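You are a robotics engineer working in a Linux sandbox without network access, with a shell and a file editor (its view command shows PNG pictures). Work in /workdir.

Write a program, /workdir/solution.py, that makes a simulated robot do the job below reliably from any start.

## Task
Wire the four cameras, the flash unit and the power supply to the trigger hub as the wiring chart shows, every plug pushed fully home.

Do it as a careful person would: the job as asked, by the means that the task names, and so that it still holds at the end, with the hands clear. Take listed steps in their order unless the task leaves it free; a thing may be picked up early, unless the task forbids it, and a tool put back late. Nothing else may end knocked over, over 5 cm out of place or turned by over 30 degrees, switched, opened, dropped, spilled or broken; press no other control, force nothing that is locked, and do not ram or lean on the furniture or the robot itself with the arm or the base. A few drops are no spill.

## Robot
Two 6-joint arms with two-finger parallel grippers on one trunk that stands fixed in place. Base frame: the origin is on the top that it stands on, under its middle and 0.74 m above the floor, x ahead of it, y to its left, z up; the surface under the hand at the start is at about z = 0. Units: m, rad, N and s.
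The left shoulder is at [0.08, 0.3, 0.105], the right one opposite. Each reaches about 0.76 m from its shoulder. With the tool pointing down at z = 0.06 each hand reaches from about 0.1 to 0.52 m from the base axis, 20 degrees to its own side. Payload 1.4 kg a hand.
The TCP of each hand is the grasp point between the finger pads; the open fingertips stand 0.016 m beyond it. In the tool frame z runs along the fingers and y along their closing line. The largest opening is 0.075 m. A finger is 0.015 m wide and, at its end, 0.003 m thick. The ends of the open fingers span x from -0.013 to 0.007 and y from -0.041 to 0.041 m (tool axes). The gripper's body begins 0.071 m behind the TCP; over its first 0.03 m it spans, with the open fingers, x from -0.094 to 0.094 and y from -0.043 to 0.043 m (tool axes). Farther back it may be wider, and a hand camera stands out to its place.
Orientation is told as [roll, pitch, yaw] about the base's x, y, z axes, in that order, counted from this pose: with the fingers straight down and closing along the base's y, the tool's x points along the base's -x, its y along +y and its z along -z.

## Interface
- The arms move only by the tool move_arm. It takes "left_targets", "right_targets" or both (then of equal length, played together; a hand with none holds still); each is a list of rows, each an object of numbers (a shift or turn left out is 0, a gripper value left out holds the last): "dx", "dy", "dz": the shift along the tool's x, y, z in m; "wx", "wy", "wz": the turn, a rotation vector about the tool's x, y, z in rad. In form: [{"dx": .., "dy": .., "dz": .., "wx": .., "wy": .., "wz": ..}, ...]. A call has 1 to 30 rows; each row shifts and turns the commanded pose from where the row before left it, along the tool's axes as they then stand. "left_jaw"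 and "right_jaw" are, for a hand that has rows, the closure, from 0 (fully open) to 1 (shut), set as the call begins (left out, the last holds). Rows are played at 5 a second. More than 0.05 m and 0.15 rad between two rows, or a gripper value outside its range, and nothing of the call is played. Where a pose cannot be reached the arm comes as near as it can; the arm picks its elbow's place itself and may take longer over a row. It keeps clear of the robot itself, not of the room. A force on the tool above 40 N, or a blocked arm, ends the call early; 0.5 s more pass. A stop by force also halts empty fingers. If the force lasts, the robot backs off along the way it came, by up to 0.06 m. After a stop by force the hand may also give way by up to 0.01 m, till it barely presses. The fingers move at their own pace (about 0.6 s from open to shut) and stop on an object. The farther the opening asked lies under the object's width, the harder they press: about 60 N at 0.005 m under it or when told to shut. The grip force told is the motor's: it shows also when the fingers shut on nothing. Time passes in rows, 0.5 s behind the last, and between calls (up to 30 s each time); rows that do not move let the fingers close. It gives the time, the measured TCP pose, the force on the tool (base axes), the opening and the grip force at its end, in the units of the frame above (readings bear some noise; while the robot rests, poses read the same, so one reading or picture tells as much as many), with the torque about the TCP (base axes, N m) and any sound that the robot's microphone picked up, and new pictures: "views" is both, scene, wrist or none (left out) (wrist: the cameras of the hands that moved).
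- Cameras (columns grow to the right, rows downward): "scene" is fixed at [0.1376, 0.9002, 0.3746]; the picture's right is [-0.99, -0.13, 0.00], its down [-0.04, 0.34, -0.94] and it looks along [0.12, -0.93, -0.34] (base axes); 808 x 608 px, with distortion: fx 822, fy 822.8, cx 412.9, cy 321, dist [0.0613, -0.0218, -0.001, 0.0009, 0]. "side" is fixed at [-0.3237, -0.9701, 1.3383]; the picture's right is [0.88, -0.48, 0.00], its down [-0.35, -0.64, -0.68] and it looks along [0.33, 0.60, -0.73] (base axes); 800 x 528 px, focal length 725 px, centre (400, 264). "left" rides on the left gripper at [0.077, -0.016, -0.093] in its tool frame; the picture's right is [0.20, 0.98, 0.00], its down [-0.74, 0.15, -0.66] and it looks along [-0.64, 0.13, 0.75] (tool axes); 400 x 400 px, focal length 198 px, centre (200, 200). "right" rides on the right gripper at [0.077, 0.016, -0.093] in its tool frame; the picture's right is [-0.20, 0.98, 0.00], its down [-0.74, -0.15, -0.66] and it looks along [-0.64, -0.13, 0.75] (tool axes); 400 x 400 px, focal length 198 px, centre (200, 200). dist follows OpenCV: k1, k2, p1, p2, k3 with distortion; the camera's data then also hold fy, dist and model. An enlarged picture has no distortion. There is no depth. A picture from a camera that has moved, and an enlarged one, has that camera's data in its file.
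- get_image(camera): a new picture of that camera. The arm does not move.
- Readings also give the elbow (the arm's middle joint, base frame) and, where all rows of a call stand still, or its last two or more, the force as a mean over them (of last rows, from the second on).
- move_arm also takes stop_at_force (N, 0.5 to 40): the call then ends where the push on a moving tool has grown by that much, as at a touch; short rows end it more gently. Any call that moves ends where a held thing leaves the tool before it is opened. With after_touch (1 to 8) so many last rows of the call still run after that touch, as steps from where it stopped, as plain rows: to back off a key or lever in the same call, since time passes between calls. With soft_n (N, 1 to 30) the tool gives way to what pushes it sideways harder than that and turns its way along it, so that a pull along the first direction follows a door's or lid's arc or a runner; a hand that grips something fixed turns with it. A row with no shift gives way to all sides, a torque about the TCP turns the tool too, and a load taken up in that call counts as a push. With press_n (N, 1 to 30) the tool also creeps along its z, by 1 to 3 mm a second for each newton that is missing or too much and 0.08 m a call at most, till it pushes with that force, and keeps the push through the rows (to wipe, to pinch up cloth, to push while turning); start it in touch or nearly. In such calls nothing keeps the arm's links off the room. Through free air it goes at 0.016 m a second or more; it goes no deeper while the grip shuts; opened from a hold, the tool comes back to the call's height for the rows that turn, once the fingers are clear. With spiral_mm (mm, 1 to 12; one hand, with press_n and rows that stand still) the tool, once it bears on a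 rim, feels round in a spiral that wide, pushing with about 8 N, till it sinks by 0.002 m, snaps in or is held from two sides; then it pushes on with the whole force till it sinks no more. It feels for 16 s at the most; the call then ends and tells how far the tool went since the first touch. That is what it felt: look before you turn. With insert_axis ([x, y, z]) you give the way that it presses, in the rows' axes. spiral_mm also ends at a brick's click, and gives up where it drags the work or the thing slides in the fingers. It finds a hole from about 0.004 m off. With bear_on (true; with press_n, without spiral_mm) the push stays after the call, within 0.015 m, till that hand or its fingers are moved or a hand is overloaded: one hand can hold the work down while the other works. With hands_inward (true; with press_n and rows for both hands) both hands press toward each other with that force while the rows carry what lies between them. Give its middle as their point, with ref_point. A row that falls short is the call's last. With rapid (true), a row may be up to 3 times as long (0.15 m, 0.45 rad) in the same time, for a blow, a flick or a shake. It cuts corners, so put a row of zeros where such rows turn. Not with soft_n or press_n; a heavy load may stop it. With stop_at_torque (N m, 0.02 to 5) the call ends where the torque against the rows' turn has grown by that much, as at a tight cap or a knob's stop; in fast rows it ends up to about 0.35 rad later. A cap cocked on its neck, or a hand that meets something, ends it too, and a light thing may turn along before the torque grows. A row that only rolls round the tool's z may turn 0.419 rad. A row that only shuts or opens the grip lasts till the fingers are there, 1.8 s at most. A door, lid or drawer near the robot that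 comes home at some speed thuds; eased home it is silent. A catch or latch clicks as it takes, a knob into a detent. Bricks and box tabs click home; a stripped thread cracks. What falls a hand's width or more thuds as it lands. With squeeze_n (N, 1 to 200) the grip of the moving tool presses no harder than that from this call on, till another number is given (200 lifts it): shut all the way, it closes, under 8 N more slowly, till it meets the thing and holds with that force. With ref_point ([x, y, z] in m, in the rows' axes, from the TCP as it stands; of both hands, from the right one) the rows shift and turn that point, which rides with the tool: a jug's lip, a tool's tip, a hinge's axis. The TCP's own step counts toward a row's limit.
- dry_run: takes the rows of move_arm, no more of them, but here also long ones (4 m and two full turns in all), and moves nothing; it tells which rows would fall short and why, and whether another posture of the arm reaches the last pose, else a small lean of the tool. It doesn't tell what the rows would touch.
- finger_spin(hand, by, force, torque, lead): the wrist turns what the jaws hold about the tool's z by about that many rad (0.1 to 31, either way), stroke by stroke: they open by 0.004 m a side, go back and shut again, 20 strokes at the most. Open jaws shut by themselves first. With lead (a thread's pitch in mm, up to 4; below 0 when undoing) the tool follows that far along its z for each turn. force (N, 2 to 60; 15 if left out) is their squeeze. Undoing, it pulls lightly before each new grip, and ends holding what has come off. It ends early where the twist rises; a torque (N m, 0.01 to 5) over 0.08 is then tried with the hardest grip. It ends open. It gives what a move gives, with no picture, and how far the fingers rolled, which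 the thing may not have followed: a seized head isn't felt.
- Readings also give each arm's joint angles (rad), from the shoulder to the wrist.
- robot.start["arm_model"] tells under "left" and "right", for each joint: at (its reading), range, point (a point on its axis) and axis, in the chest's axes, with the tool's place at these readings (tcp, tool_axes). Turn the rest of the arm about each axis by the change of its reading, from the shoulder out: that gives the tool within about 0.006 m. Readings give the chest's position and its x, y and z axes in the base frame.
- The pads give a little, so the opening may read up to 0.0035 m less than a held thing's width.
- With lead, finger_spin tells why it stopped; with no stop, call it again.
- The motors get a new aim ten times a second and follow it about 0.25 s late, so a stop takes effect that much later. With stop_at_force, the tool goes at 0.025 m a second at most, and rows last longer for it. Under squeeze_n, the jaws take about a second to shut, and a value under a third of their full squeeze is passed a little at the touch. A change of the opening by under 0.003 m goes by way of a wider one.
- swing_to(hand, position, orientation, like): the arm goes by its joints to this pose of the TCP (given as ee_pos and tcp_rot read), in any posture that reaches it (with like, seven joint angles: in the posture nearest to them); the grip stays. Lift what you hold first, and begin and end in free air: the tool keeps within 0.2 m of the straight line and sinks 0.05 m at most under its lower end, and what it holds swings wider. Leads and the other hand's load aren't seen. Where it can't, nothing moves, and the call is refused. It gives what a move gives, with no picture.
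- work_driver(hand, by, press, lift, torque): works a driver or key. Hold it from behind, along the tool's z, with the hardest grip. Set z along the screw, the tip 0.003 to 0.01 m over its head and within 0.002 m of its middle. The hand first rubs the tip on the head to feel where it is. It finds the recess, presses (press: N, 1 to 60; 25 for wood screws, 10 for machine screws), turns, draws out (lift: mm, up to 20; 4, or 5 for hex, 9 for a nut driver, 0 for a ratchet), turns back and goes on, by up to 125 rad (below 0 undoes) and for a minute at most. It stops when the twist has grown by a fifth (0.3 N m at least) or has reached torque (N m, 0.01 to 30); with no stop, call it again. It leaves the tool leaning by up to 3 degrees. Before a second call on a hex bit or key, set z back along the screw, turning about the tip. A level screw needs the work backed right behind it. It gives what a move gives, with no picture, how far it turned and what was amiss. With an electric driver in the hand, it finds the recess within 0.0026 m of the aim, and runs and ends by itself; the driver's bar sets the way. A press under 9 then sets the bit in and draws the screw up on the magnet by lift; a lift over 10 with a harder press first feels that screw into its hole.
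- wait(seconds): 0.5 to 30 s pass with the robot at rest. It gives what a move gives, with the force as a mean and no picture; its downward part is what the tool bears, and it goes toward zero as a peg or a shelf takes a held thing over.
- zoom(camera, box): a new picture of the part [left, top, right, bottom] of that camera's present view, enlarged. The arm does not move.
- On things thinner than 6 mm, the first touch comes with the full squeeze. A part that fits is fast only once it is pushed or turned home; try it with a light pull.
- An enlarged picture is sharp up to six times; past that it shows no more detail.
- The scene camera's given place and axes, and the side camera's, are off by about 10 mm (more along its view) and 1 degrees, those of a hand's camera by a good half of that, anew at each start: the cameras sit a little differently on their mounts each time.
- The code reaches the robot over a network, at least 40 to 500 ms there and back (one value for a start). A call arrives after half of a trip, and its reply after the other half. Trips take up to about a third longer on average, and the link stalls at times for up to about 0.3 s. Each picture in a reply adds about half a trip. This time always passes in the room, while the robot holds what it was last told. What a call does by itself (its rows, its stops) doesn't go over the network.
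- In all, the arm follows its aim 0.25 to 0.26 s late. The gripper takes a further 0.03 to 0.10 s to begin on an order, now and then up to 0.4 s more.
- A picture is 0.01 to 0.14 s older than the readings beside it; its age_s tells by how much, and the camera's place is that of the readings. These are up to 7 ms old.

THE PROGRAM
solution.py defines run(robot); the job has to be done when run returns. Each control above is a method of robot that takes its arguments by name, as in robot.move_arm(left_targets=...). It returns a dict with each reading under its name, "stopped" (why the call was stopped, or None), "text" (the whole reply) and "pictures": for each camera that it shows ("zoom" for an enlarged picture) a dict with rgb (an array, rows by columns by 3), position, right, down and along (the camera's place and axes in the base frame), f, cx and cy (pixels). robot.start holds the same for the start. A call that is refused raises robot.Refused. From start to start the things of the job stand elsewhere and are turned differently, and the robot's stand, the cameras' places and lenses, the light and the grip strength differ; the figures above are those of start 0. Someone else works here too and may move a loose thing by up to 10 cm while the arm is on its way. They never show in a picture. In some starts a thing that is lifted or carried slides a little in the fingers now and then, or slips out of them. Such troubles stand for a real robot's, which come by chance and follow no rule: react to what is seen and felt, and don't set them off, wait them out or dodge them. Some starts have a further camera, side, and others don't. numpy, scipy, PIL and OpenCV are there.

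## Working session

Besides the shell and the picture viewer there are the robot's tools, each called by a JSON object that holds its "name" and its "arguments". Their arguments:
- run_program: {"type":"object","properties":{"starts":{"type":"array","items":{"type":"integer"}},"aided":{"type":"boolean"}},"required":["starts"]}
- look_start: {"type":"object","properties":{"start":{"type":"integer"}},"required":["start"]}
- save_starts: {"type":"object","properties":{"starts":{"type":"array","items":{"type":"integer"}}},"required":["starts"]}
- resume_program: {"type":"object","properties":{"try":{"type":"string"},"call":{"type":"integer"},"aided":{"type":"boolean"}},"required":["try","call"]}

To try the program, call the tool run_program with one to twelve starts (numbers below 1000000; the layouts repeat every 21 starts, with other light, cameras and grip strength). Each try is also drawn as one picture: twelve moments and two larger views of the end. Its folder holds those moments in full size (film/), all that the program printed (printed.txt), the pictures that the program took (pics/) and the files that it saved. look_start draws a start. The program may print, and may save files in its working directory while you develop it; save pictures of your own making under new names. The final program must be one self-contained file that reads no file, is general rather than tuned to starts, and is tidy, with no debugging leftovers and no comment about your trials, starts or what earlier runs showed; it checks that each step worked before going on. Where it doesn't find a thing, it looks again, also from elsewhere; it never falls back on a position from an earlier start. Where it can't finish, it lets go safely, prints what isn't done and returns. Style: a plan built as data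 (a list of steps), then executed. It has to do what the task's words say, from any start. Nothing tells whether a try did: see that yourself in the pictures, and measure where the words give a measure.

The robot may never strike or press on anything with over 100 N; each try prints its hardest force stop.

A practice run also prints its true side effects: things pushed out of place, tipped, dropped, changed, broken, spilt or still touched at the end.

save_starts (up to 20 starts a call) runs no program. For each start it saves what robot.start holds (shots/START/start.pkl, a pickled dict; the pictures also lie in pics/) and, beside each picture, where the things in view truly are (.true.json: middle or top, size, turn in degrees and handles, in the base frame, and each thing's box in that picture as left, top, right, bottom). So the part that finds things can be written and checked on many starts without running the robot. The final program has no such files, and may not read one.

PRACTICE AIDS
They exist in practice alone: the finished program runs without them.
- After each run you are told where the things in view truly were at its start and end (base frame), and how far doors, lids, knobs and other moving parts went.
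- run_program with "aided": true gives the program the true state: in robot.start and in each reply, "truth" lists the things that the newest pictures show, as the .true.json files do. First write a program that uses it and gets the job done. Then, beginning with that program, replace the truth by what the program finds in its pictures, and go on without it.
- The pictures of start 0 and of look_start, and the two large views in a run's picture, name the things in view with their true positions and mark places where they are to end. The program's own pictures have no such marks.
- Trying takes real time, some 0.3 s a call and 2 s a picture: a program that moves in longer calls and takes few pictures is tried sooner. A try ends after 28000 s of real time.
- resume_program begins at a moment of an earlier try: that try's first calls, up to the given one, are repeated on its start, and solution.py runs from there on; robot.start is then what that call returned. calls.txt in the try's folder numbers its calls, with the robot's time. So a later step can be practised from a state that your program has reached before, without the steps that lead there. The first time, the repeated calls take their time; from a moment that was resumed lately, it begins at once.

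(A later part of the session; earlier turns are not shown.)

```bash
cd /workdir && cat src/h_job.py
```

```text
# ---------------------------------------------------------------- the job

# Poses of the left hand in the base frame; the right hand's are their mirror images.
ROW_LOOKS = [((0.33, 0.34, 0.13), (0, -0.25, -0.35)), ((0.31, 0.26, 0.09), (0, -0.45, 0.25)),
             ((0.30, 0.20, 0.20), (0, -0.40, -0.45)), ((0.33, 0.14, 0.09), (0.2, -0.45, 0)),
             ((0.30, 0.06, 0.13), (-0.2, -0.3, 0.5)), ((0.32, 0.0, 0.09), (0, -0.45, -0.5))]
TABLE_LOOKS = [((0.28, 0.03, 0.13), (0, 0, -1.4)), ((0.28, 0.15, 0.15), (0, 0, -1.4)),
               ((0.28, 0.28, 0.15), (0, 0, -1.4)), ((0.28, 0.41, 0.15), (0, 0, -1.3))]
PARKED = ((0.30, 0.38, 0.15), (0, 0, -0.3))
OTHER_LOOKS = [(0, 0, 0), (0.04, 0.04, -0.01), (-0.02, -0.04, -0.02), (0.03, 0.09, 0)]  # shifts for looking again
FINGER_BOX = (100, 80, 300, 280)
TABLE_AREA = ((-0.34, -0.62), (0.09, 0.62))
TOO_NEAR = 0.021  # a plug that is taken from nearer a plugged cable than this may hook it


def station(hand, look, shift=0):
    """The true pose of a hand that is sent to a look."""
    position, angles = look
    mirror = np.array([1, hand.side, 1])
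    pose = tool_pose((np.array(position) + shift) * mirror, np.array(angles) * mirror * hand.side)
    return hand.chain.true_pose(hand.chain.solve(pose, hand.chain.home))


class Wire:
    """A connection that the chart asks for. Seen from above, its cable will hang as half an ellipse."""

    def __init__(self, name, *sockets):
        self.name, self.kind = name, sockets[0].kind
        self.sockets = sorted(sockets, key=lambda socket: -socket.y)
        self.middle = np.array([-BODY - RELIEF, (sockets[0].y + sockets[1].y) / 2])
        half = abs(sockets[0].y - sockets[1].y) / 2
        self.axes = np.array([np.sqrt(2 * (CABLE_LENGTH / np.pi) ** 2 - half ** 2), half])
        turns = np.linspace(0, np.pi, 70)
        self.course = self.middle + self.axes * np.c_[-np.sin(turns), np.cos(turns)]

    def distance(self, pose):
        """How near the cable comes to a plug on the table."""
        plug = apply(pose, np.outer(np.linspace(-0.045, 0.005, 8), AHEAD))[:, None, :2]
        return np.linalg.norm(plug - self.course, axis=2).min()

    def outwardness(self, pose):
        """Under 1 for a plug inside the cable's loop, and over 1 outside it."""
        return np.linalg.norm((apply(pose, -0.02 * AHEAD)[:2] - self.middle) / self.axes)

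    def blocks(self, plug):
        """Whether the plugged lead is in the way of taking this plug."""
        room = room_to_take(plug.kind, plug.pose, self.sockets)
        return self.distance(plug.pose) < TOO_NEAR or room < min(0.003, room_to_take(plug.kind, plug.pose, ()))

    def hindrance(self, pose):
        return np.exp(-(self.distance(pose) / 0.03) ** 2) + 0.15 * (self.outwardness(pose) < 1)


def pairings(items):
    """Every way to split an even number of items into pairs."""
    if not items:
        yield []
    for k in range(1, len(items)):
        for rest in pairings(items[1:k] + items[k + 1:]):
            yield [(items[0], items[k]), *rest]


def apart(pose, other):
    """How far a plug's middle moves from one pose to the other, with something added for its turn."""
    middles = apply(pose, -BODY / 2 * AHEAD), apply(other, -BODY / 2 * AHEAD)
    return np.linalg.norm(middles[0] - middles[1]) + 0.02 * abs(wrap(heading(pose) - heading(other)))


class Job:
    """The steps of the job. Each tells whether it is done or has to be run again."""

    def __init__(self, robot):
        self.hands = [Hand(robot, name) for name in ("left", "right")]
        self.workers = [Worker(hand) for hand in self.hands]
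        self.gripper = {}  # for each hand, a full view in which its open gripper is marked
        self.wires = []
        self.filled = {}  # the seat of the plug in each socket that has one
        self.table, self.table_changed = None, True
        self.leads = []  # for each lead its loose plugs, from left to right
        self.doubted = []  # plugs that were not there at a closer look

    @property
    def hanging(self):
        return [wire for wire in self.wires if all(socket in self.filled for socket in wire.sockets)]

    # ------------------------------------------------------------ looking

    def park(self, hand):
        hand.move(above(hand.pose, TRAVEL_HEIGHT), station(hand, PARKED), opening=FULL_OPENING)

    def survey(self, attempt):
        """Calibrate the hands, find the sockets and read the chart."""
        views, close, tips, table = [], [], {}, []
        for hand in self.hands:
            full, zoomed = [], []
            hand.chain.world = np.eye(4)
            hand.move(station(hand, ((0.33, 0.3, 0.14), (0, 0, 0))), opening=FULL_OPENING)
            for look in ROW_LOOKS + TABLE_LOOKS:
                hand.settle(station(hand, look, OTHER_LOOKS[attempt]))
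                full.append(hand.view())
                zoomed.append(hand.view(FINGER_BOX))
            self.park(hand)
            full[0].free = (~ndimage.binary_dilation(gripper_silhouette(full), iterations=3)).astype(np.float32)
            self.gripper[hand] = full[0]
            tips[hand.chain] = fingertip_rays(zoomed)
            close += zoomed[:len(ROW_LOOKS)]
            table += full[len(ROW_LOOKS):]
            views += [mask_gripper(view, full[0]) for view in full + zoomed[:len(ROW_LOOKS)]]
        keep('survey', views, list(tips.values()))  #DBG
        find_row(Calibration(views, tips), close)
        for view in self.gripper.values():
            mask_fingers(view, FULL_OPENING)
        sockets = camera_sockets(views)
        self.wires = [Wire("the power supply", SUPPLY, HUB_POWER), Wire("the flash unit", FLASH, HUB_FLASH)]
        self.wires += [Wire(f"the {colour} camera", sockets[colour], port)
                       for colour, port in zip(chart_order(views), HUB_PORTS)]
        self.read_table(table)
        self.wires = list(self.best_order(self.wires))
        return True

    def scan(self, attempt):
        """Look the table over again, unless nothing has changed since the last time."""
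        if not self.table_changed:
            return
        views = []
        for hand in self.hands:
            for look in reversed(TABLE_LOOKS):
                goal = station(hand, look, OTHER_LOOKS[attempt // 2 % len(OTHER_LOOKS)])
                hand.move(above(hand.pose, TRAVEL_HEIGHT), goal, opening=FULL_OPENING)
                views.append(mask_gripper(hand.view(), self.gripper[hand]))
            self.park(hand)
        self.read_table(views)

    def read_table(self, views):
        """Find the loose plugs, and which two belong to one lead."""
        self.table, leads = TableMap(views, *TABLE_AREA), []
        hints = [(plug, 1.15) for lead in self.leads for plug in lead] + [(plug, 0.65) for plug in self.doubted]
        for kind in KINDS:
            loose = sum(socket.kind is kind and socket not in self.filled for socket in SOCKETS)
            plugs = self.table.plugs(kind, hints=[hint for hint in hints if hint[0].kind is kind])[:loose]
            if len(plugs) < loose:
                keep('table', views, self.table, plugs)  #DBG
                self.doubted = self.doubted[1:]
                raise Trouble(f"a {kind.name} plug is not to be seen")
            leads += self.pair_up(plugs)
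        self.leads, self.table_changed = leads, False
        keep('table', views, self.table, [p for l in leads for p in l]); say('leads', [[(p.kind.name[0], *np.round(p.middle[:2] * 1000).astype(int).tolist(), round(np.degrees(heading(p.pose))), round(p.score, 2)) for p in l] for l in leads])  #DBG

    def pair_up(self, plugs):
        """Sort plugs of one kind into leads, by their cables and by how they lay before."""
        if len(plugs) <= 2:
            return [sorted(plugs, key=lambda plug: -plug.middle[1])] if plugs else []
        costs = np.array([self.table.follow(plug, plugs) for plug in plugs])
        costs = np.minimum((costs + costs.T) / 2, 25)
        earlier = [lead for lead in self.leads if len(lead) == 2 and lead[0].kind is plugs[0].kind]

        def cost(i, j):
            if j == len(plugs):
                return 0
            a, b = plugs[i].pose, plugs[j].pose
            if not self.leads:
                beside = inverse(a) @ b
                return costs[i, j] + min(np.hypot(beside[0, 3], abs(beside[1, 3]) - 0.068) / 0.004, 8)
            return costs[i, j] + min([8] + [(min(apart(a, c.pose), 0.03) + min(apart(b, d.pose), 0.03)) / 0.0075
                                            for lead in earlier for c, d in (lead, lead[::-1])])

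        options = pairings(list(range(len(plugs) + len(plugs) % 2)))
        options = sorted(options, key=lambda pairs: sum(cost(*pair) for pair in pairs)); say('  pairing', [round(float(sum(cost(*pair) for pair in pairs)), 1) for pairs in options[:3]])  #DBG
        best = min(options, key=lambda pairs: sum(cost(*pair) for pair in pairs))
        return [sorted([plugs[i] for i in pair if i < len(plugs)], key=lambda plug: -plug.middle[1]) for pair in best]

    # ------------------------------------------------------------ choosing

    def best_order(self, wires, fixed=False):
        """The wires with a lead for each, so ordered that few loose plugs get covered by cables."""
        leads = [lead for lead in self.leads if len(lead) == 2]
        covers = np.array([[sum(wire.hindrance(plug.pose) + wire.blocks(plug) for plug in lead) for lead in leads]
                           for wire in wires])
        drag = np.array([[((wire.middle[1] - (lead[0].middle[1] + lead[1].middle[1]) / 2) / 0.06) ** 2
                          if lead[0].kind is wire.kind else np.inf for lead in leads] for wire in wires])
        numbers = np.arange(len(wires))
        orders = np.array(list(itertools.permutations(numbers)))
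        earlier, later = np.triu_indices(len(wires), 1)
        options = []
        for choice in orders[np.isfinite(drag[numbers, orders].sum(axis=1))]:
            costs = covers[orders[:, earlier], choice[orders[:, later]]].sum(axis=1)[:1 if fixed else None]
            options.append((costs.min() + drag[numbers, choice].sum(), orders[costs.argmin()], choice))
        cost, order, choice = min(options, key=lambda option: option[0])
        if not fixed: say('order', round(cost, 2), [(wires[i].name, round(leads[choice[i]][0].middle[1] * 1000)) for i in order])  #DBG
        return {wires[i]: leads[choice[i]] for i in order}

    def lead_for(self, wire):
        """The loose plugs of the lead that is to make this connection."""
        fresh = [other for other in self.wires if not any(socket in self.filled for socket in other.sockets)]
        if wire in fresh:
            return self.best_order(fresh, fixed=True)[wire]
        return next(lead for lead in self.leads if len(lead) == 1 and lead[0].kind is wire.kind)

    def next_ends(self, wire):
        """The plugs with which a wire can go on, each with its socket, the better one first.

        A plug that is carried past its partner would turn the lead over.
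        """
        ends = list(zip(self.lead_for(wire), [socket for socket in wire.sockets if socket not in self.filled]))
        if len(ends) == 1:
            return ends
        options = []
        for side, (plug, socket), (other, _) in zip((1, -1), ends, ends[::-1]):
            outward = side * (socket.y - plug.middle[1])
            awkward = ((room_to_take(plug.kind, plug.pose, self.filled) < 0.002)
                       + 0.5 * (room_to_take(other.kind, other.pose, {socket}) < 0.004))
            options.append((outward, abs(outward - 0.06) + max(-outward, 0) + 0.2 * awkward, (plug, socket)))
        least = min(-0.02, max(option[0] for option in options))
        return [end for outward, _, end in sorted(options, key=lambda option: option[1]) if outward >= least]

    def way(self, kind, pose, goal, grasps, ask=True):
        """The first hand and grasp with which a plug can be taken at a pose and brought to a goal."""
        middle = apply(inverse(self.hands[0].chain.world), (pose[:3, 3] + goal[:3, 3]) / 2)
        for grasp in grasps:
            start, end = level(pose) @ grasp.tool(kind), goal @ grasp.tool(kind)
            if room_to_take(kind, level(pose), self.filled, grasp) < 0.002 or clearance(end, kind.width, ()) < 0.0044:
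                continue
            for worker in sorted(self.workers, key=lambda worker: -worker.hand.side * middle[1]):
                goals = path(worker.hand.pose, start, TRAVEL_HEIGHT) + path(start, end, CARRY_HEIGHT)
                if worker.hand.can_reach(goals) if ask else worker.hand.route(goals, 0.1):
                    return worker, grasp
        return None

    def better_spots(self, plug, socket=None, coming=()):
        """Poses near a plug's from which it would be easy to take, the best first."""
        clutter = ndimage.uniform_filter(sum(self.table.lying.values()), 25)
        over = [wire for wire in self.hanging if wire.distance(plug.pose) < TOO_NEAR]
        spots, now = [], heading(plug.pose)
        for x, y in itertools.product(np.arange(-0.22, -0.055, 0.0125), np.arange(-0.1, 0.11, 0.0125)):
            middle = np.array([x, np.clip(plug.middle[1], -0.35, 0.35) + y, plug.kind.height / 2])
            shift = middle - plug.middle
            for angle in {0, np.clip(now + 7 * shift @ level(plug.pose)[:3, 1], -0.6, 0.6)}:
                pose = frame(middle, turn(angle * UP)) @ frame(BODY / 2 * AHEAD)
                stretch = sum(max(wire.outwardness(pose) - wire.outwardness(plug.pose), 0) for wire in over)
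                cost = (np.linalg.norm(shift) / 0.05 + 3 * self.table.at(clutter, middle[None])[0]
                        + 0.5 * abs(wrap(angle - now)) + 5 * stretch
                        + 4 * sum(wire.hindrance(pose) for wire in (*self.hanging, *coming)))
                if np.linalg.norm(shift) > 0.025:
                    spots.append((cost, pose))
        sockets = [*self.filled, *(socket for wire in coming for socket in wire.sockets)]
        for _, pose in sorted(spots, key=lambda spot: spot[0]):
            short = frame(0.7 * pose[:3, 3] + 0.3 * plug.pose[:3, 3],
                          turn((heading(pose) + np.clip(0.4 * wrap(now - heading(pose)), -0.3, 0.3)) * UP))
            if room_to_take(plug.kind, pose, sockets) > 0.012 and (
                    socket is None or self.way(plug.kind, short, frame(socket.place), PLUGGING_GRASPS[:2], ask=False)):
                yield pose

    # ------------------------------------------------------------ doing

    def take(self, worker, plug, grasp):
        """Take a loose plug, if a closer look shows it as it seemed to lie."""
        expected, self.table_changed = plug.pose, True
        pose = worker.find(plug, grasp)
        if pose is None:
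            self.doubted.append(plug)
            raise Trouble("the plug is no longer where it was seen")
        plug.pose = pose
        if apart(pose, expected) > 0.02 or room_to_take(plug.kind, level(pose), self.filled, grasp) < 0:
            self.table_changed = False
            raise Trouble("the plug lies otherwise than it seemed")
        worker.take(pose, grasp)

    def rearrange(self, attempt, plug, socket=None, coming=()):
        """Move a plug to where it is easier to take."""
        first = attempt // 3 % 3
        grasps = MOVING_GRASPS[first:] + MOVING_GRASPS[:first]
        for goal in itertools.islice(self.better_spots(plug, socket, coming), 0, 24, 4):
            way = self.way(plug.kind, plug.pose, goal, grasps)
            if way:
                worker, grasp = way
                say('RELAY', plug.kind.name, plug.middle * 1000, round(np.degrees(heading(plug.pose))), '->', apply(goal, -BODY / 2 * AHEAD) * 1000, round(np.degrees(heading(goal))), worker.hand.name, grasp.pitch, grasp.back, round(grasp.yaw), [w.name for w in coming])  #DBG
                self.take(worker, plug, grasp)
                worker.shift(goal)
                return
        self.table_changed = True
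        raise Trouble("no hand can take the plug as it lies")

    def put_down(self, worker, plug, socket):
        """Take a held plug back the way it came, and lay it where it is easier to take."""
        if worker.hand.pose[2, 3] > 0.035:
            worker.carry(shifted(level(plug.pose), 0.004 * UP))
        for goal in itertools.islice(self.better_spots(plug, socket), 0, 24, 4):
            if worker.hand.can_reach([goal @ inverse(worker.held)]):
                worker.shift(goal)
                return

    def make_room(self, attempt, wire):
        """Move aside the other leads' plugs over which this wire's cable would come to hang."""
        self.scan(attempt)
        own = self.lead_for(wire)
        covered = [plug for lead in self.leads if lead is not own for plug in lead if wire.blocks(plug)]
        if covered:
            self.rearrange(attempt, covered[attempt % len(covered)], coming=[wire])
        return not covered

    def connect(self, attempt, wire, count):
        """Plug in an end of a wire, after which so many of its two are in."""
        if sum(socket in self.filled for socket in wire.sockets) >= count:
            return True
        self.scan(attempt)
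        ends = self.next_ends(wire)
        plug, socket = ends[attempt // 5 % len(ends)]
        covered = any(other.distance(plug.pose) < TOO_NEAR for other in self.hanging)
        way = self.way(plug.kind, plug.pose, frame(socket.place), PLUGGING_GRASPS)
        if way is None or (covered and attempt % 5 < 2) or attempt % 5 == 4:
            self.rearrange(attempt, plug, socket)
            return False
        worker, grasp = way
        say('PLACE', plug.kind.name, plug.middle * 1000, round(np.degrees(heading(plug.pose))), '->', socket.name, worker.hand.name, grasp.pitch, 'covered' * covered)  #DBG
        self.take(worker, plug, grasp)
        if plug.kind is DATA and worker.holds(DATA.height) and worker.lay_flat((-1) ** attempt, self.filled):
            say('TROUBLE laid flat')  #DBG
            return False
        try:
            seat = self.filled[socket] = worker.plug_in(socket)
        except Trouble:
            if worker.hand.opening > 0.003:
                self.put_down(worker, plug, socket)
            raise
        self.doubted = []
        worker.let_go()
        seat.plug, seat.fit = worker.see_seat(socket.kind, seat)
        return True

    def inspect(self, attempt):
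        """Look at every plug, and push home any that a tug at its cable has shifted."""
        for wire in self.wires:
            if not self.connect(attempt, wire, 1) or not self.connect(attempt, wire, 2):
                return False
        untouched = True
        for worker in self.workers:
            for socket in sorted(self.filled, key=lambda socket: socket.y * worker.hand.side):
                seat = self.filled[socket]
                if seat.worker is not worker:
                    continue
                pose, fit = worker.see_seat(socket.kind, seat)
                ends = np.outer([0, -BODY], AHEAD)
                if np.abs(apply(pose, ends) - apply(seat.plug, ends)).max() < 0.8 * MM and fit > 0.7 * seat.fit > 0:
                    continue
                untouched = False
                if not worker.press_again(seat, np.clip(seat.plug[0, 3] - pose[0, 3], 0, 0.005)):
                    del self.filled[socket]
                    self.table_changed = True
                    raise Trouble(f"the plug has come out of {socket.name}")
                worker.let_go()
                seat.fit = 0
                seat.plug, seat.fit = worker.see_seat(socket.kind, seat)
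            self.park(worker.hand)
        return untouched

    def clear_hands(self):
        """Let go of what is held and take both hands out of the way."""
        for worker in self.workers:
            hand = worker.hand
            for _ in range(3):
                try:
                    if worker.held is not None:
                        worker.let_go()
                    if np.linalg.norm(difference(station(hand, PARKED), hand.pose)[:3]) > 0.03:
                        self.park(hand)
                    break
                except Trouble as trouble:
                    print(trouble)
                    say('TROUBLE clearing', trouble)  #DBG


@dataclass
class Step:
    text: str
    action: object
    arguments: tuple = ()
    attempts: int = 15
    needed: bool = True


def attempt_step(job, step):
    """Run a step till it is done. Tells whether it was."""
    for attempt in range(step.attempts):
        try:
            if step.action(attempt, *step.arguments):
                return True
        except Trouble as trouble:
            print(f"{step.text}: {trouble}")
            say('TROUBLE', trouble)  #DBG
        finally:
            job.clear_hands()
    return False


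def execute(job, plan):
    """Do the steps in turn. Tells whether all that are needed have been done."""
    for number, step in enumerate(plan):
        if not attempt_step(job, step) and step.needed:
            print("Not done:", "; ".join(left.text for left in plan[number:] if left.needed))
            say('NOT DONE', len(job.filled))  #DBG
            return False
    return True


def run(robot):
    job = Job(robot)
    if not execute(job, [Step("find the sockets, the chart and the leads, to wire the hub", job.survey, attempts=3)]):
        return
    plan = []
    for wire in job.wires:
        plan += [Step(f"make room for the lead of {wire.name}", job.make_room, (wire,), attempts=5, needed=False),
                 Step(f"plug in one end of the lead of {wire.name}", job.connect, (wire, 1)),
                 Step(f"plug in the other end of the lead of {wire.name}", job.connect, (wire, 2))]
    plan.append(Step("make sure that every plug is still home", job.inspect, attempts=8))
    if execute(job, plan):
        print("All six leads are plugged in.")
```

```bash
cd /workdir && cat src/e_table.py src/f_plug.py
```

```text
# ---------------------------------------------------------------- the leads on the table

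ROW_ENDS = (-0.331, 0.336)  # the y between which the devices stand
CABLE_LENGTH = 0.34


@dataclass
class Plug:
    """A loose plug. Its frame lies in the middle of its body's front, with x along the tip."""
    kind: Kind
    pose: np.ndarray
    score: float

    @property
    def middle(self):
        return apply(self.pose, -BODY / 2 * AHEAD)

    @property
    def tail(self):
        return apply(self.pose, -(BODY + RELIEF) * AHEAD)


def ramp_up(values, low, high):
    return np.clip((values - low) / (high - low), 0, 1)


def lead_colours(colours, seen):
    """For each kind, how much each pixel has its lead's colour rather than the table's."""
    red, green, blue = np.moveaxis(np.log(colours + 8), -1, 0)
    warmth, redness = red - blue, red - green
    wood = seen & (warmth > 0.3) & (warmth < 1.4) & (redness > 0.05) & (redness < 0.5)
    if wood.sum() < 200:
        return {kind: np.zeros_like(red) for kind in KINDS}
    warmth, light = warmth / np.median(warmth[wood]), red - np.median(red[wood])
    return {DATA: ramp_up(warmth, 0.88, 0.5) * ramp_up(light, -0.15, -0.35),
            SYNC: ramp_up(warmth, 0.65, 0.35) * ramp_up(light, -0.35, -0.2),
            POWER: ramp_up(redness - np.median(redness[wood]), 0.12, 0.28)}


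def behind_devices(points, eye):
    """Whether the devices hide these points of the table from an eye in front of them."""
    part = eye[0] / np.minimum(eye[0] - points[..., 0], -1e-6)
    crossing = eye[1] + part * (points[..., 1] - eye[1])
    low, high = np.minimum(crossing, points[..., 1]), np.maximum(crossing, points[..., 1])
    return (points[..., 0] > -0.001) & (high > ROW_ENDS[0]) & (low < ROW_ENDS[1])


def plug_zones(kind, angle, pitch):
    """Averaging weights for a plug that points this way: its body, its cable and what is round it."""
    steps = np.arange(-int(0.034 / pitch), int(0.034 / pitch) + 1) * pitch
    y, x = np.meshgrid(steps, steps)
    along = (x * np.cos(angle) + y * np.sin(angle)) / MM
    aside = np.abs(y * np.cos(angle) - x * np.sin(angle)) / MM
    half, tip = kind.width / 2 / MM, kind.tip / MM
    core, flanks, cable, sides, neck, ahead = (zone / zone.sum() for zone in (
        (np.abs(along) < 13) & (aside < 3),
        (np.abs(along) < 13) & (aside > 3) & (aside < half - 0.5),
        (along > -32) & (along < -16) & (aside < 1.8),
        (np.abs(along) < 13) & (aside > half + 2.5) & (aside < half + 6),
        (along > -28) & (along < -18) & (aside > 5.5) & (aside < 9),
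        (along > 16 + tip) & (along < 24 + tip) & (aside < 4)))
    return np.array([0.2 * core + 0.8 * flanks, cable, 0.45 * sides + 0.35 * neck + 0.2 * ahead], np.float32)


class TableMap:
    """Where the leads' colours lie on the table, put together from views.

    colour comes from the best view of each place. lying is that part of it on which the
    other views agree, so that it leaves out what hangs in the air.
    """

    def __init__(self, views, low, high, pitch=1.25 * MM, height=0.005):
        self.low, self.pitch = np.array(low), pitch
        xs, ys = (np.arange(a, b, pitch) for a, b in zip(low, high))
        self.points = grid(height * UP, np.outer(xs, AHEAD), np.outer(ys, LEFT))
        weights, shares = [], []
        for view in views:
            colours, seen = view.unwarp(self.points)
            seen &= ~behind_devices(self.points, view.eye)
            sight = view.eye - self.points
            weights.append(seen * view.focal / 1000 * sight[..., 2] ** 2 / np.sum(sight ** 2, -1) ** 1.5)
            shares.append(lead_colours(colours, seen))
        weights = np.array(weights)
        total, good = np.sum(weights ** 6, axis=0) + 1e-9, weights > 0.3 * weights.max(axis=0)
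        self.seen, self.colour, self.lying = total > 1e-5, {}, {}
        for kind in KINDS:
            layers = np.array([share[kind] for share in shares])
            self.colour[kind] = (self.seen * np.sum(weights ** 6 * layers, axis=0) / total).astype(np.float32)
            agreed = np.where(good, ndimage.maximum_filter(layers, (1, 3, 3)), 1).min(axis=0)
            self.lying[kind] = np.minimum(self.colour[kind], agreed).astype(np.float32)

    def at(self, image, points):
        cells = (points[..., :2] - self.low) / self.pitch
        return ndimage.map_coordinates(image, np.moveaxis(cells, -1, 0), order=1)

    def plugs(self, kind, least=0.4, hints=()):
        """Everything that looks like a plug of this kind, the best first.

        hints are plugs, each with a factor for how much more likely one is to lie just so.
        """
        angles = np.linspace(-np.pi, np.pi, 72, endpoint=False)
        zones = np.array([plug_zones(kind, angle, self.pitch) for angle in angles])
        size = zones.shape[-1]
        filled = ndimage.uniform_filter(self.colour[kind], round(0.006 / self.pitch)) > 0.75

        def means(image, zone):
            windows = sliding_window_view(np.pad(image, size // 2), (size, size))[filled]
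            return windows.reshape(-1, size ** 2) @ zones[:, zone].reshape(-1, size ** 2).T

        body = means(0.6 * self.colour[kind] + 0.4 * self.lying[kind], 0)
        around = means(0.3 * self.colour[kind] + 0.7 * self.lying[kind], 2)
        scores = body * (0.7 + 0.3 * means(self.colour[kind], 1) - around)
        points, found = self.points[filled], []
        for plug, factor in hints:
            scores[np.ix_(np.linalg.norm(points - plug.middle, axis=1) < 0.015,
                          np.abs(wrap(angles - heading(plug.pose))) < 0.5)] *= factor
        best = scores.max(axis=1)
        while best.max(initial=0) > least:
            i = best.argmax()
            middle = frame([*points[i, :2], kind.height / 2], turn(angles[scores[i].argmax()] * UP))
            found.append(Plug(kind, middle @ frame(BODY / 2 * AHEAD), float(best[i])))
            local = np.abs(apply(inverse(middle), points))
            best[(local[:, 0] < 0.026) & (local[:, 1] < 0.011)] = 0
        return found

    def follow(self, plug, others):
        """Follow a plug's cable. Gives the cost of reaching each of the other plugs along it."""
        step, bends = 0.005, np.array([0, -0.1, 0.1, -0.22, 0.22, -0.38, 0.38])
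        cable = ndimage.maximum_filter(cv2.GaussianBlur(self.colour[plug.kind], (0, 0), 0.6), 2)
        cable = np.where(self.seen, np.minimum(cable / 0.7, 1), 0.6)
        places = plug.tail[:2] + np.outer([-0.002, 0, 0.002], plug.pose[:2, 1])
        angles, costs = np.full(3, heading(plug.pose) + np.pi), np.zeros(3)
        arrivals = np.full(len(others), np.inf)
        for length in np.arange(step, CABLE_LENGTH + 0.05, step):
            angles = (angles[:, None] + bends).ravel()
            places = np.repeat(places, len(bends), 0) + step * np.c_[np.cos(angles), np.sin(angles)]
            costs = (costs[:, None] + 4 * bends ** 2).ravel() + 1 - self.at(cable, places)
            order = np.argsort(costs)
            cells = np.round(np.c_[places / 0.002, angles / 0.2]).astype(int)[order] @ (1, 1000, 10 ** 6)
            keep = order[np.sort(np.unique(cells, return_index=True)[1])[:300]]
            places, angles, costs = places[keep], angles[keep], costs[keep]
            for k, other in enumerate(others):
                ending = (np.sum((places - other.tail[:2]) ** 2, axis=1) / 0.005 ** 2
                          + wrap(angles - heading(other.pose)) ** 2 / 0.4 ** 2)
                arrivals[k] = min(arrivals[k], (costs + ending).min() + ((length - CABLE_LENGTH) / 0.015) ** 2)
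        return arrivals


# ---------------------------------------------------------------- a plug seen from close by

def plug_parts(kind):
    """Points whose hulls are a plug's body, strain relief, tip and the start of its cable."""
    def rings(*rings):
        turns = np.linspace(0, 2 * np.pi, 16, endpoint=False)
        return np.array([(x, r * np.cos(a), r * np.sin(a)) for x, r in rings for a in turns])

    rounding, signs = kind.rounding, np.array(list(itertools.product((-1, 1), repeat=3)))
    ball = rounding * unit(np.array(list(itertools.product((-1.0, 0.0, 1.0), repeat=3))))
    corners = signs * (np.array([BODY, kind.width, kind.height]) / 2 - rounding) - BODY / 2 * AHEAD
    tail = -BODY - RELIEF
    if kind is DATA:
        tip = signs * (kind.tip / 2, 6 * MM, 2.25 * MM) + kind.tip / 2 * AHEAD
    else:
        radius = (kind.hole[0] - 0.8 * MM) / 2
        tip = rings((0, radius), (kind.tip - radius, radius), (kind.tip, radius / 2))
    return ((corners[:, None] + ball).reshape(-1, 3), rings((-BODY, 3.7 * MM), (tail, 2.6 * MM)), tip,
            rings((tail, 2.5 * MM), (tail - 0.02, 6 * MM)))


def plug_outline(view, kind, pose):
    """Points on the outline of a plug's body and relief, with the outward normals in the picture."""
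    hulls = []
    for part in plug_parts(kind):
        pixels = view.project(apply(pose, part))
        order = cv2.convexHull(pixels.astype(np.float32), returnPoints=False)[:, 0]
        edges = np.roll(pixels[order], -1, axis=0) - pixels[order]
        hulls.append((part[order], pixels[order], edges, unit(edges)[:, ::-1] * (1, -1)))
    points, normals = [], []
    for (corners, _, edges, outward), covers, count in ((hulls[0], (1, 3), 120), (hulls[1], (0, 3), 40)):
        ends = np.r_[0, np.cumsum(np.linalg.norm(edges, axis=1))]
        where = np.interp((np.arange(count) + 0.5) / count * ends[-1], ends, np.arange(len(ends)))
        edge = where.astype(int)
        on_edge = corners[edge] + (where - edge)[:, None] * (np.roll(corners, -1, axis=0) - corners)[edge]
        pixels = view.project(apply(pose, on_edge))
        shown = np.all([np.sum((pixels[:, None] - hulls[k][1]) * hulls[k][3], axis=2).max(axis=1) > 1
                        for k in covers], axis=0)
        points.append(on_edge[shown])
        normals.append(outward[edge][shown])
    return np.concatenate(points), np.concatenate(normals)


def fit_plug(views, kind, guess, spread, reach=2.0):
    """Move a plug's outline onto the edges in the views. Gives its pose and how well that fits.

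    spread tells how far the guess may be off, along and about the plug's own axes;
    edges draw the outline from about reach mm away.
    """
    images = [cv2.GaussianBlur(np.log(view.rgb.astype(np.float32) + 15), (0, 0), 1.0) for view in views]
    change, offsets = np.zeros(6), np.linspace(-2.5, 2.5, 41)
    for width in np.r_[np.geomspace(reach, 0.25, 14), 0.25, 0.25]:
        pose, rows, targets, weights, fits = guess @ nudge(change), [], [], [], []
        for view, image in zip(views, images):
            points, normals = plug_outline(view, kind, pose)
            pixels = view.project(apply(pose, points))
            scale = view.focal * MM / np.linalg.norm(pose[:3, 3] - view.eye)
            lines = (pixels[:, None] + normals[:, None] * (offsets * width * scale)[:, None]).astype(np.float32)
            free = cv2.remap(view.free, lines, None, cv2.INTER_LINEAR) > 0.99
            profile = cv2.remap(image, lines, None, cv2.INTER_LINEAR, borderMode=cv2.BORDER_REPLICATE)
            slope = np.linalg.norm(np.gradient(profile, offsets * width, axis=1), axis=2)
            edge = free * slope ** 2 / (slope ** 2 + 0.6 ** 2)
            pull = edge ** 2 * np.exp(-offsets ** 2 / 2)
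            moves = [view.project(apply(guess @ nudge(change + 1e-5 * axis), points)) - pixels
                     for axis in np.eye(6)]
            rows.append(np.sum(np.array(moves) * normals, axis=2).T / 1e-5 / scale)
            targets.append(pull @ offsets * width / (pull.sum(axis=1) + 1e-9))
            weights.append(free[:, 20] * pull.max(axis=1) / (pull.max(axis=1) + 0.1) / (0.5 + width) ** 2)
            fits.append(edge[free[:, 20], 16:25].max(axis=1))
        rows, targets, weights, fits = map(np.concatenate, (rows, targets, weights, fits))
        prior = 1 / np.square(spread)
        change = change + np.linalg.solve(rows.T * weights @ rows + np.diag(prior),
                                          rows.T @ (weights * targets) - prior * change)
    return guess @ nudge(change), float(fits.mean()) if len(fits) > 10 else 0.0


def find_plug(view, plug):
    """The pose of a loose plug in a close view of where it should be, or None."""
    kind, middle = plug.kind, plug.middle[:2]
    found = TableMap([view], middle - 0.055, middle + 0.055, 0.8 * MM, 0.007).plugs(kind, 0.3)
    guesses = [other.pose for other in found if np.linalg.norm(other.middle - plug.middle) < 0.025][:2]
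    rolls = [(np.eye(4), 1.0)] + [(frame(0.003 * UP, turn(np.pi / 2 * AHEAD)), 0.8)] * (kind is DATA)
    colour = sum(lead_colours(view.rgb.astype(np.float32), view.free > 0.5).values())
    inside = np.array(list(itertools.product(np.linspace(-0.9, -0.1, 9), *[np.linspace(-0.3, 0.3, 5)] * 2)))
    best, least = None, 0.25
    scores = []  #DBG
    for guess, (roll, trust) in itertools.product(guesses + [level(plug.pose)], rolls):
        pose, fit = fit_plug([view], kind, guess @ roll, (0.003, 0.003, 0.002, 0.2, 0.08, 0.1), 3.0)
        pixels = view.project(apply(pose, inside * (BODY, kind.width, kind.height)))
        score = trust * fit * np.mean(ndimage.map_coordinates(colour, pixels.T[::-1], order=1) > 0.3) ** 3
        scores.append(round(float(score), 2))  #DBG
        if score > least and np.linalg.norm(apply(pose, -BODY / 2 * AHEAD) - plug.middle) < 0.025:
            best, least = pose, score
    say('   hover', *([] if best is None else [show(inverse(plug.pose) @ best), 'z', round(best[2, 3] * 1000, 1)]), scores); keep('lost' if best is None else 'hover', view, kind, plug.pose if best is None else best)  #DBG
    return best
```

```bash
cd /workdir && cat src/c_calib.py && sed -n 1,70p src/d_row.py && cat u26.py dev.py sm.sh mk.sh; cat xdev.py src/xdev.py 2>/dev/null
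```

```text
# ---------------------------------------------------------------- calibration

FINGERTIP = np.array([6.5, 2.5, 16.0]) * MM  # midway between the fingers' near corners, in tool axes
# Sections of a finger: z, its near and far x, and its inner and outer y from the opening's edge.
FINGER = np.array([[16.0, 6.5, -5.4, 0.0, 2.8], [-10.8, 6.3, -30.0, 0.75, 7.6],
                   [-48.0, 6.0, -50.0, 3.0, 23.3], [-71.0, 20.0, -94.0, 3.0, 26.0]]) * MM
ERROR_SPREAD = np.array([0.025, 0.015, 0.015, 0.05, 0.04, 0.06] + [0.006] * 3 + [0.01] * 3 + [0.003] * 3)


def gripper_silhouette(views):
    """What stays dark in all these equally framed views, which is the gripper."""
    brightest = np.max([view.rgb.max(axis=2) for view in views], axis=0)
    level, _ = cv2.threshold(brightest, 0, 255, cv2.THRESH_OTSU)
    labels, _ = ndimage.label(brightest < level)
    return ndimage.binary_fill_holes(np.isin(labels, labels[-1][labels[-1] > 0]))


def mask_gripper(view, model):
    """Mark the gripper in a view, after a full view of the same camera in which it is marked."""
    scale = model.focal / view.focal
    warp = np.c_[scale * np.eye(2), model.centre - scale * view.centre]
    view.free = cv2.warpAffine(model.free, warp, view.free.shape, borderMode=cv2.BORDER_REPLICATE,
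                               flags=cv2.INTER_LINEAR | cv2.WARP_INVERSE_MAP)
    return view


def finger_sections(opening):
    """The corners of each finger's sections, in tool axes."""
    return np.array([[[(x, FINGERTIP[1] + side * (opening / 2 + y), z) for x in (near, far)
                       for y in (inner, outer)] for z, near, far, inner, outer in FINGER]
                     for side in (-1, 1)])


def mask_fingers(view, opening):
    """Mark the fingers in a view, from their shape."""
    covered = np.zeros(view.free.shape, np.uint8)
    for finger in view.pixels(apply(inverse(view.chain.mount), finger_sections(opening))):
        for part in (finger[:2], finger[1:3]):
            cv2.fillConvexPoly(covered, cv2.convexHull(part.reshape(-1, 2).round().astype(np.int32)), 1)
    view.free = view.free * ~ndimage.binary_dilation(covered, iterations=2)
    return view


def fingertip_rays(views):
    """Rays to the two fingertips, in the camera's axes, the one at the tool's -y first."""
    dark = gripper_silhouette(views)
    middle = int(views[0].pixels(inverse(views[0].chain.mount)[:3, 3])[0])
    tips = []
    for columns in (slice(0, middle), slice(middle, None)):
        half = np.zeros_like(dark)
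        half[:, columns] = dark[:, columns]
        rows, cols = np.nonzero(half)
        end = rows <= rows.min() + 3
        tips.append((cols[end].mean(), rows[end].mean() - 2))
    return views[0].directions(tips)


def cross_rays(poses, rays):
    """Where pairs of rays come closest, how far along each that is, and the angle they miss by."""
    origins = poses[:, :, :3, 3]
    rays = (poses[:, :, :3, :3] @ rays[..., None])[..., 0]
    base, normal = origins[:, 1] - origins[:, 0], np.cross(rays[:, 0], rays[:, 1])
    ranges = np.stack([np.sum(np.cross(base, rays[:, 1 - k]) * normal, axis=1) for k in (0, 1)], 1)
    ranges /= np.sum(normal ** 2, axis=1, keepdims=True) + 1e-12
    slope = np.linalg.norm(np.cross(base[:, None], rays), axis=(1, 2))
    points = (origins + ranges[..., None] * rays).mean(axis=1)
    return points, ranges, np.sum(base * normal, axis=1) / (slope + 1e-9)


def features(view):
    """Rays to a view's small features, in the camera's axes, and their descriptions."""
    scale = 2 if view.focal < 300 else 1
    grey = cv2.resize(cv2.cvtColor(view.rgb, cv2.COLOR_RGB2GRAY), None, fx=scale, fy=scale,
                      interpolation=cv2.INTER_CUBIC)
    free = cv2.resize((view.free > 0.99).astype(np.uint8), None, fx=scale, fy=scale)
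    points, descriptions = cv2.SIFT_create(900, contrastThreshold=0.02).detectAndCompute(grey, free)
    small = [i for i, point in enumerate(points) if point.size < 8 * scale]
    pixels = (np.array([points[i].pt for i in small]).reshape(-1, 2) + 0.25) / scale - 0.5
    return view.directions(pixels), unit(descriptions[small]) if small else None


def matched_rays(views):
    """Features seen in two views: the views' numbers and the two rays in camera axes."""
    found, matches = [features(view) for view in views], []
    for a, b in itertools.combinations(range(len(views)), 2):
        (rays_a, looks_a), (rays_b, looks_b) = found[a], found[b]
        if np.linalg.norm(views[a].eye - views[b].eye) < 0.03 or min(len(rays_a), len(rays_b)) < 8:
            continue
        unlike = 1 - looks_a @ looks_b.T
        partner, best = unlike.argmin(axis=1), unlike.min(axis=1)
        unlike[np.arange(len(partner)), partner] = 1
        for i in np.nonzero(best < 0.5 * unlike.min(axis=1))[0]:
            matches.append((a, b, *rays_a[i], *rays_b[partner[i]]))
    matches = np.random.default_rng(0).permutation(np.array(matches).reshape(-1, 8))
    return matches[:, :2].astype(int), matches[:, 2:].reshape(-1, 2, 3)


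class Calibration:
    """Fits the arms' errors so that matched rays meet and the fingertips show where they are."""

    def __init__(self, views, tips):
        self.views, self.tips = views, tips
        self.pairs, self.rays = matched_rays(views)
        if len(self.pairs) < 100:
            raise Trouble("the pictures have too little in common")

    def poses(self):
        poses = np.empty((len(self.views), 4, 4))
        for chain in self.tips:
            own = [i for i, view in enumerate(self.views) if view.chain is chain]
            poses[own] = chain.true_pose(np.array([self.views[i].angles for i in own])) @ chain.mount
        return poses

    def crossings(self):
        return cross_rays(self.poses()[self.pairs], self.rays)

    def points(self):
        """The near features whose rays meet."""
        points, ranges, miss = self.crossings()
        return points[(np.abs(miss) < 0.003) & (ranges.min(axis=1) > 0.05) & (ranges.max(axis=1) < 0.5)]

    def sample(self, width):
        """A few fitting matches for each pair of views, with their weights."""
        _, ranges, miss = self.crossings()
        usable = (ranges.min(axis=1) > 0.05) & (ranges.max(axis=1) < 0.9) & (np.abs(miss) < 4 * width)
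        pair = self.pairs @ (len(self.views), 1)
        chosen = np.concatenate([np.nonzero(usable & (pair == p))[0][:8] for p in np.unique(pair)])
        return self.pairs[chosen], self.rays[chosen], 1 / np.sqrt(width * 0.003) / (1 + (miss[chosen] / width) ** 2)

    def fit(self, widths, guess=(), more=lambda poses, unknowns: []):
        """One round for each tolerated miss; more gives the misfits of further unknowns."""
        count = len(self.tips) * len(ERROR_SPREAD)
        ends = [FINGERTIP + side * (FULL_OPENING + FINGER[0, 4]) / 2 * LEFT for side in (-1, 1)]

        def misfit(unknowns, pairs, rays, weights):
            parts = []
            for chain, errors in zip(self.tips, unknowns[:count].reshape(len(self.tips), -1)):
                chain.errors = errors.copy()
                tips = unit(apply(inverse(chain.mount), ends)) - self.tips[chain]
                parts += [tips.ravel() / 0.001, errors / ERROR_SPREAD]
            poses = self.poses()
            miss = cross_rays(poses[pairs], rays)[2]
            return np.concatenate([miss * weights, *parts, more(poses, unknowns[count:])])

        unknowns = np.concatenate([chain.errors for chain in self.tips] + [guess])
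        for width in widths:
            sample = self.sample(width)
            misfits = misfit(unknowns, *sample)
            slopes = [(misfit(unknowns + step, *sample) - misfits) / 1e-6 for step in 1e-6 * np.eye(len(unknowns))]
            unknowns = unknowns - np.linalg.lstsq(np.transpose(slopes), misfits, rcond=None)[0]
            misfit(unknowns, *sample)
        for view in self.views:
            view.locate()
        return unknowns[count:]


# ---------------------------------------------------------------- the row of devices

@dataclass(frozen=True)
class Kind:
    """The measures of a kind of plug and its socket."""
    name: str
    width: float
    height: float
    rounding: float
    tip: float
    hole: tuple


BODY, RELIEF = 28 * MM, 9 * MM
DATA = Kind("data", 17 * MM, 11 * MM, 2.5 * MM, 9 * MM, (13.0 * MM, 5.5 * MM))
POWER = Kind("power", 12 * MM, 12 * MM, 3 * MM, 9 * MM, (6.3 * MM,))
SYNC = Kind("sync", 12 * MM, 12 * MM, 3 * MM, 14 * MM, (4.3 * MM,))
KINDS = (DATA, POWER, SYNC)


@dataclass(frozen=True)
class Socket:
    name: str
    kind: Kind
    y: float

    @property
    def place(self):
        return self.y * LEFT + SOCKET_HEIGHT * UP


SOCKET_HEIGHT = 0.050
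SUPPLY, FLASH = Socket("the supply's OUT", POWER, 0.3), Socket("the flash's SYNC", SYNC, -0.3)
HUB_POWER, HUB_FLASH = Socket("POWER", POWER, 0.1), Socket("FLASH", SYNC, -0.1)
HUB_PORTS = [Socket(f"CAM {i + 1}", DATA, 0.06 - 0.04 * i) for i in range(4)]
CAMERAS = [Socket(f"camera {i + 1} from the left", DATA, y)
           for i, y in enumerate((0.228, 0.165, -0.165, -0.228))]
SOCKETS = [SUPPLY, FLASH, HUB_POWER, HUB_FLASH, *HUB_PORTS, *CAMERAS]
HUES = {"red": (0, 14), "yellow": (48, 10), "green": (125, 35), "blue": (220, 30)}  # middle, width
CHART_DEPTH = 0.13


def outline_kernels(kind, pitch):
    """The direction in which it gets brighter round a socket's hole, across and down."""
    steps = np.arange(-int(0.009 / pitch), int(0.009 / pitch) + 1) * pitch
    across, down = np.meshgrid(steps, steps)
    if kind is DATA:
        outside = np.maximum(abs(across) - kind.hole[0] / 2, abs(down) - kind.hole[1] / 2)
    else:
        outside = np.hypot(across, down) - kind.hole[0] / 2
    down, across = np.gradient(np.tanh(outside / (0.35 * MM)))
    across *= 2 if kind is DATA else 1
    total = np.hypot(across, down).sum()
    return (across / total).astype(np.float32), (down / total).astype(np.float32)


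def socket_likeness(view, points, kind, pitch):
    """How like a socket each of a grid of points looks, and how much of its outline shows."""
    colours, seen = view.unwarp(points)
    seen = ndimage.binary_erosion(seen, iterations=3, border_value=1)
    light = cv2.GaussianBlur(np.log(colours.max(axis=2) + 15), (0, 0), 0.25 * MM / pitch)
    down, across = np.gradient(light, pitch / MM)
    scale = (seen / (np.hypot(across, down) + 0.15)).astype(np.float32)
    kernels = outline_kernels(kind, pitch)
    likeness = sum(cv2.filter2D(slope * scale, -1, kernel)
                   for slope, kernel in zip((across, down), kernels))
    return likeness, cv2.filter2D(seen.astype(np.float32), -1, np.hypot(*kernels))


def front_plane(points):
from dev import *
import io,contextlib
class R:
    def dry_run(s,**k): return dict(text='')
def job_of(run,s,idx=1):
    r=R(); r.start=pickle.load(open(f'shots/{s%21}/start.pkl','rb')); J=Job(r); K=kept(run); V=K[0][1]
    for h,v in zip(J.hands,(V[0],V[-1])):
        h.chain=v.chain; h.angles=h.aim=h.chain.true_angles(station(h,PARKED),h.chain.home)
    J.wires=[Wire('power',SUPPLY,HUB_POWER),Wire('flash',FLASH,HUB_FLASH)]+[Wire(n,CAMERAS[c],HUB_PORTS[p]) for n,c,p in(('red',0,0),('green',1,1),('blue',3,2),('yellow',2,3))]
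    J.read_table(K[idx][1]); return J
if __name__=='__main__':
  for s in SURV:
    print('==',s); J=job_of(f'026_start{s}',s); O=J.best_order(J.wires); J.wires=list(O)
    for i,w in enumerate(J.wires):
        for w2 in J.wires[i+1:]:
            for p in O[w2]:
                if w.blocks(p):
                    t=time.time(); g=next(J.better_spots(p,None,[w])); print('   ',w.name,'blocks',w2.name,(p.middle*1000).round(),round(np.degrees(heading(p.pose))),round(w.distance(p.pose)*1000),'->',(apply(g,-BODY/2*AHEAD)*1000).round(),round(np.degrees(heading(g))),round(w.distance(g)*1000),round(time.time()-t,1))
import pickle,glob,json,time,sys,copy,os
for _f in sorted(glob.glob('/workdir/src/[a-y]_*.py')): exec(compile(open(_f).read(),_f,'exec'))
np.set_printoptions(precision=2,suppress=True,linewidth=200)
from mont import mont
def load_survey(run):
    log=pickle.load(open(f'runs/{run}/log.pkl','rb')); st=log[0][1]
    ch={h:Chain(st,h) for h in('left','right')}; out={}
    for e in log[1:]:
        h=e[0].lstrip('f') if e[0][0]=='f' else e[0]; o=e[3]; c=ch[h]
        q=c.solve(tool_pose(o[h+'_ee_pos'],o[h+'_tcp_rot']),np.array(o[h+'_joint angles'])[c.moving])
        qc=c.solve(frame(e[1],e[2]),q); q=q-np.array([2.5,0.3,0,0.6,1.7,1.6])*MM*np.clip((qc-q)/0.004,-1,1)
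        out.setdefault(e[0],[]).append([View(p,c,q) for p in [o['pictures'][h]]+e[4]])
    return st,ch,out
def truth_plugs(s):
    T={}
    for f in glob.glob(f'shots/{s%21}/pics/*.true.json'):
        for t in json.load(open(f))['things']:
            if 'plug' in t['name']: T[tuple(t['centre'])]=t
    return list(T.values())
RUNS=['011_start0','011_start3','010_start5','011_start6','011_start9','011_start11']
def old_views(run):
    st,ch,S=load_survey(run); views=[];tips={};close=[]
    for h in ch:
        full=[v[0] for v in S[h]]; z=[v[1] for v in S[h][:6]]
        f=copy.copy(z[0]); f.rgb=np.zeros_like(f.rgb); f.rgb[40:]=S['f'+h][0][1].rgb[:-40]
        full[0].free=(~ndimage.binary_dilation(gripper_silhouette(full),iterations=3)).astype(np.float32)
        for vs in S[h]:
            for v in vs: mask_gripper(v,full[0])
        views+=full+z; close+=z; tips[ch[h]]=fingertip_rays(z+[f])
    return st,ch,S,views,tips,close
def overlay(v,kind,pose,k=1.25,txt=''):
    im=cv2.resize((v.rgb[...,::-1]*(0.75+0.25*v.free[...,None])).astype(np.uint8),None,fx=k,fy=k,interpolation=cv2.INTER_CUBIC)
    if pose is not None:
        P,N=plug_outline(v,kind,pose)
        for p in v.project(apply(pose,P)): cv2.circle(im,tuple(((p+.5)*k*16-8).astype(int)),10,(0,255,0),-1,cv2.LINE_AA,4)
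        cv2.circle(im,tuple(((v.project(apply(pose,kind.tip*AHEAD))+.5)*k).astype(int)),2,(255,0,255),-1)
    im=np.ascontiguousarray(im[::-1,::-1]); cv2.putText(im,txt,(4,14),0,.45,(0,255,255)); return im
def say(*a): print(*a)
def keep(*a): pass
def show(P): return f'{P[:3,3]*1000} {np.degrees(turn_vector(P))}'
def _back(o):
    K={k.name:k for k in KINDS}
    if isinstance(o,list): return [_back(x) for x in o]
    if not isinstance(o,dict): return o
    if o['T']=='View':
        v=View.__new__(View); v.__dict__.update(o); v.free=np.unpackbits(o['free']).reshape(400,400).astype(np.float32); v.chain=Chain.__new__(Chain); v.chain.__dict__.update(o['chain']); return v
    if o['T']=='Kind': return K[o['name']]
    if o['T']=='Socket': return next(s for s in SOCKETS if s.name==o['name'])
    if o['T']=='Plug': return Plug(K[o['kind']],o['pose'],o['score'])
def kept(run):
    f=open(glob.glob(f'runs/{run}*/keep.pkl')[0],'rb'); out=[]
    while 1:
        try: t,a=pickle.load(f); out.append((t,*_back(a)))
        except EOFError: return out
SURV=[0,1,2,4,7,8,12,13,16,18]
def survey_of(s,run='026'):
    _,views,tips=kept(f'{run}_start{s}/')[0] if 0 else kept_exact(f'{run}_start{s}')[0]
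    n=len(views)//2; T={}
    for k in(0,1):
        c=views[k*n].chain; T[c]=tips[k]
        for v in views[k*n:(k+1)*n]: v.chain=c
    return views,T,[v for v in views if v.focal>300]
def kept_exact(run):
    f=open(f'runs/{run}/keep.pkl','rb'); out=[]
    while 1:
        try: t,a=pickle.load(f); out.append((t,*_back(a)))
        except EOFError: return out
kept=kept_exact
def cal_of(s):
    fn=f'v/cal{s}.pkl'; views,T,close=survey_of(s)
    C=Calibration.__new__(Calibration); C.views,C.tips=views,T
    if not os.path.exists(fn): pickle.dump(matched_rays(views),open(fn,'wb'))
    C.pairs,C.rays=pickle.load(open(fn,'rb')); return C,close
def report(s,C):
    views=C.views; n=len(views)//2; out=f'{s:2d} '
    W=views[0].chain.world; R=inverse(W); out+=f'row {R[:3,3]*1000} {np.degrees(turn_vector(R))}'
    pts,rg,miss=C.crossings(); ok=(np.abs(miss)<0.002)&(rg.min(1)>0.05)&(rg.max(1)<0.4)
    for k in(0,1):
        own=ok&((C.pairs//n)==k).all(1); P=pts[own]
        t=P[(abs(P[:,2])<0.012)&(P[:,0]<-0.01)]; f=P[(abs(P[:,0])<0.012)&(P[:,2]>0.015)&(P[:,2]<0.075)&(abs(P[:,1])<0.33)]
        out+=f' | tab {np.median(t[:,2])*1000:.1f} ({len(t)}) face {np.median(f[:,0])*1000:.1f} ({len(f)})'
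    # plugs against truth
    tv=[v for v in views if v.focal<300 and abs(heading(v.tool@frame(rotation=FINGERS_DOWN)))>1.1]
    M=TableMap(tv,*TABLE_AREA); A=[];B=[]
    TP=truth_plugs(s)
    for kind in KINDS:
        for p in M.plugs(kind,0.8):
            m=apply(p.pose,(kind.tip-BODY-RELIEF)/2*AHEAD); w=apply(R,m)
            t=min(TP,key=lambda t:np.linalg.norm(t['centre']-w))
            if np.linalg.norm(t['centre']-w)<0.03: A.append(m[:2]); B.append(t['centre'][:2])
    A,B=np.array(A),np.array(B); a,b=A-A.mean(0),B-B.mean(0); z=(b@(1,1j)*np.conj(a@(1,1j))).sum()/np.sum(a**2)
    res=b@(1,1j)-a@(1,1j)*z/abs(z); org=B.mean(0)@(1,1j)-A.mean(0)@(1,1j)*z/abs(z)
    out+=f' | scale {abs(z):.4f} rms {np.sqrt(np.mean(abs(res)**2))*1000:.1f} org {org.real*1000:.1f} {org.imag*1000:.1f} {np.degrees(np.angle(z)):.2f}'
    print(out)
#!/bin/bash
# sm.sh RUN [START]
for d in runs/$1_start${2:-*}; do echo "== $d"; grep -E "^order|^PLACE|HOME|TROUBLE|Error|Trouble|END|stopped|RELAY|NOT" $d/dbg.txt | cut -c1-${W:-150} | uniq -c | sed 's/^ *1 //' | awk '/HOME/{printf " -> %s\n",$NF; o=0; next} {if(o)printf "\n"; printf "%s",$0; o=1} END{print ""}'; done
#!/bin/bash
cd /workdir
if [ "$1" = final ]; then cat src/[a-y]_*.py | grep -v '#DBG$' > solution.py; else cat src/[a-y]_*.py xdev.py $1 > solution.py; fi
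python -m py_compile solution.py
import pickle,time,traceback,zlib
_f=open('dbg.txt','w'); _k=open('keep.pkl','wb'); _t0=time.time()
np.set_printoptions(precision=1,suppress=True,linewidth=200)
def say(*a): print(*a,file=_f,flush=True)
def show(P): return f'{P[:3,3]*1000} {np.degrees(turn_vector(P))}'
def _plain(o):
    if isinstance(o,View): return dict(T='View',rgb=o.rgb,focal=o.focal,centre=o.centre,angles=o.angles,tool=o.tool,pose=o.pose,eye=o.eye,free=np.packbits(o.free>0.99),chain=dict(o.chain.__dict__))
    if isinstance(o,Kind): return dict(T='Kind',name=o.name)
    if isinstance(o,Socket): return dict(T='Socket',name=o.name)
    if isinstance(o,Plug): return dict(T='Plug',kind=o.kind.name,pose=o.pose,score=o.score)
    if isinstance(o,TableMap): return None
    if isinstance(o,(list,tuple)): return [_plain(x) for x in o]
    return o
_n=[0]
def keep(tag,*a):
    pickle.dump((tag,_plain(a)),_k); _k.flush(); say(f'      [{_n[0]} {tag} t={time.time()-_t0:.0f}]') if tag in('table','lost') else None; _n[0]+=1
_run=run
def run(robot):
    try: _run(robot)
    except Exception: say(traceback.format_exc())
    say('END',round(time.time()-_t0),'cpu',round(time.process_time()))
```

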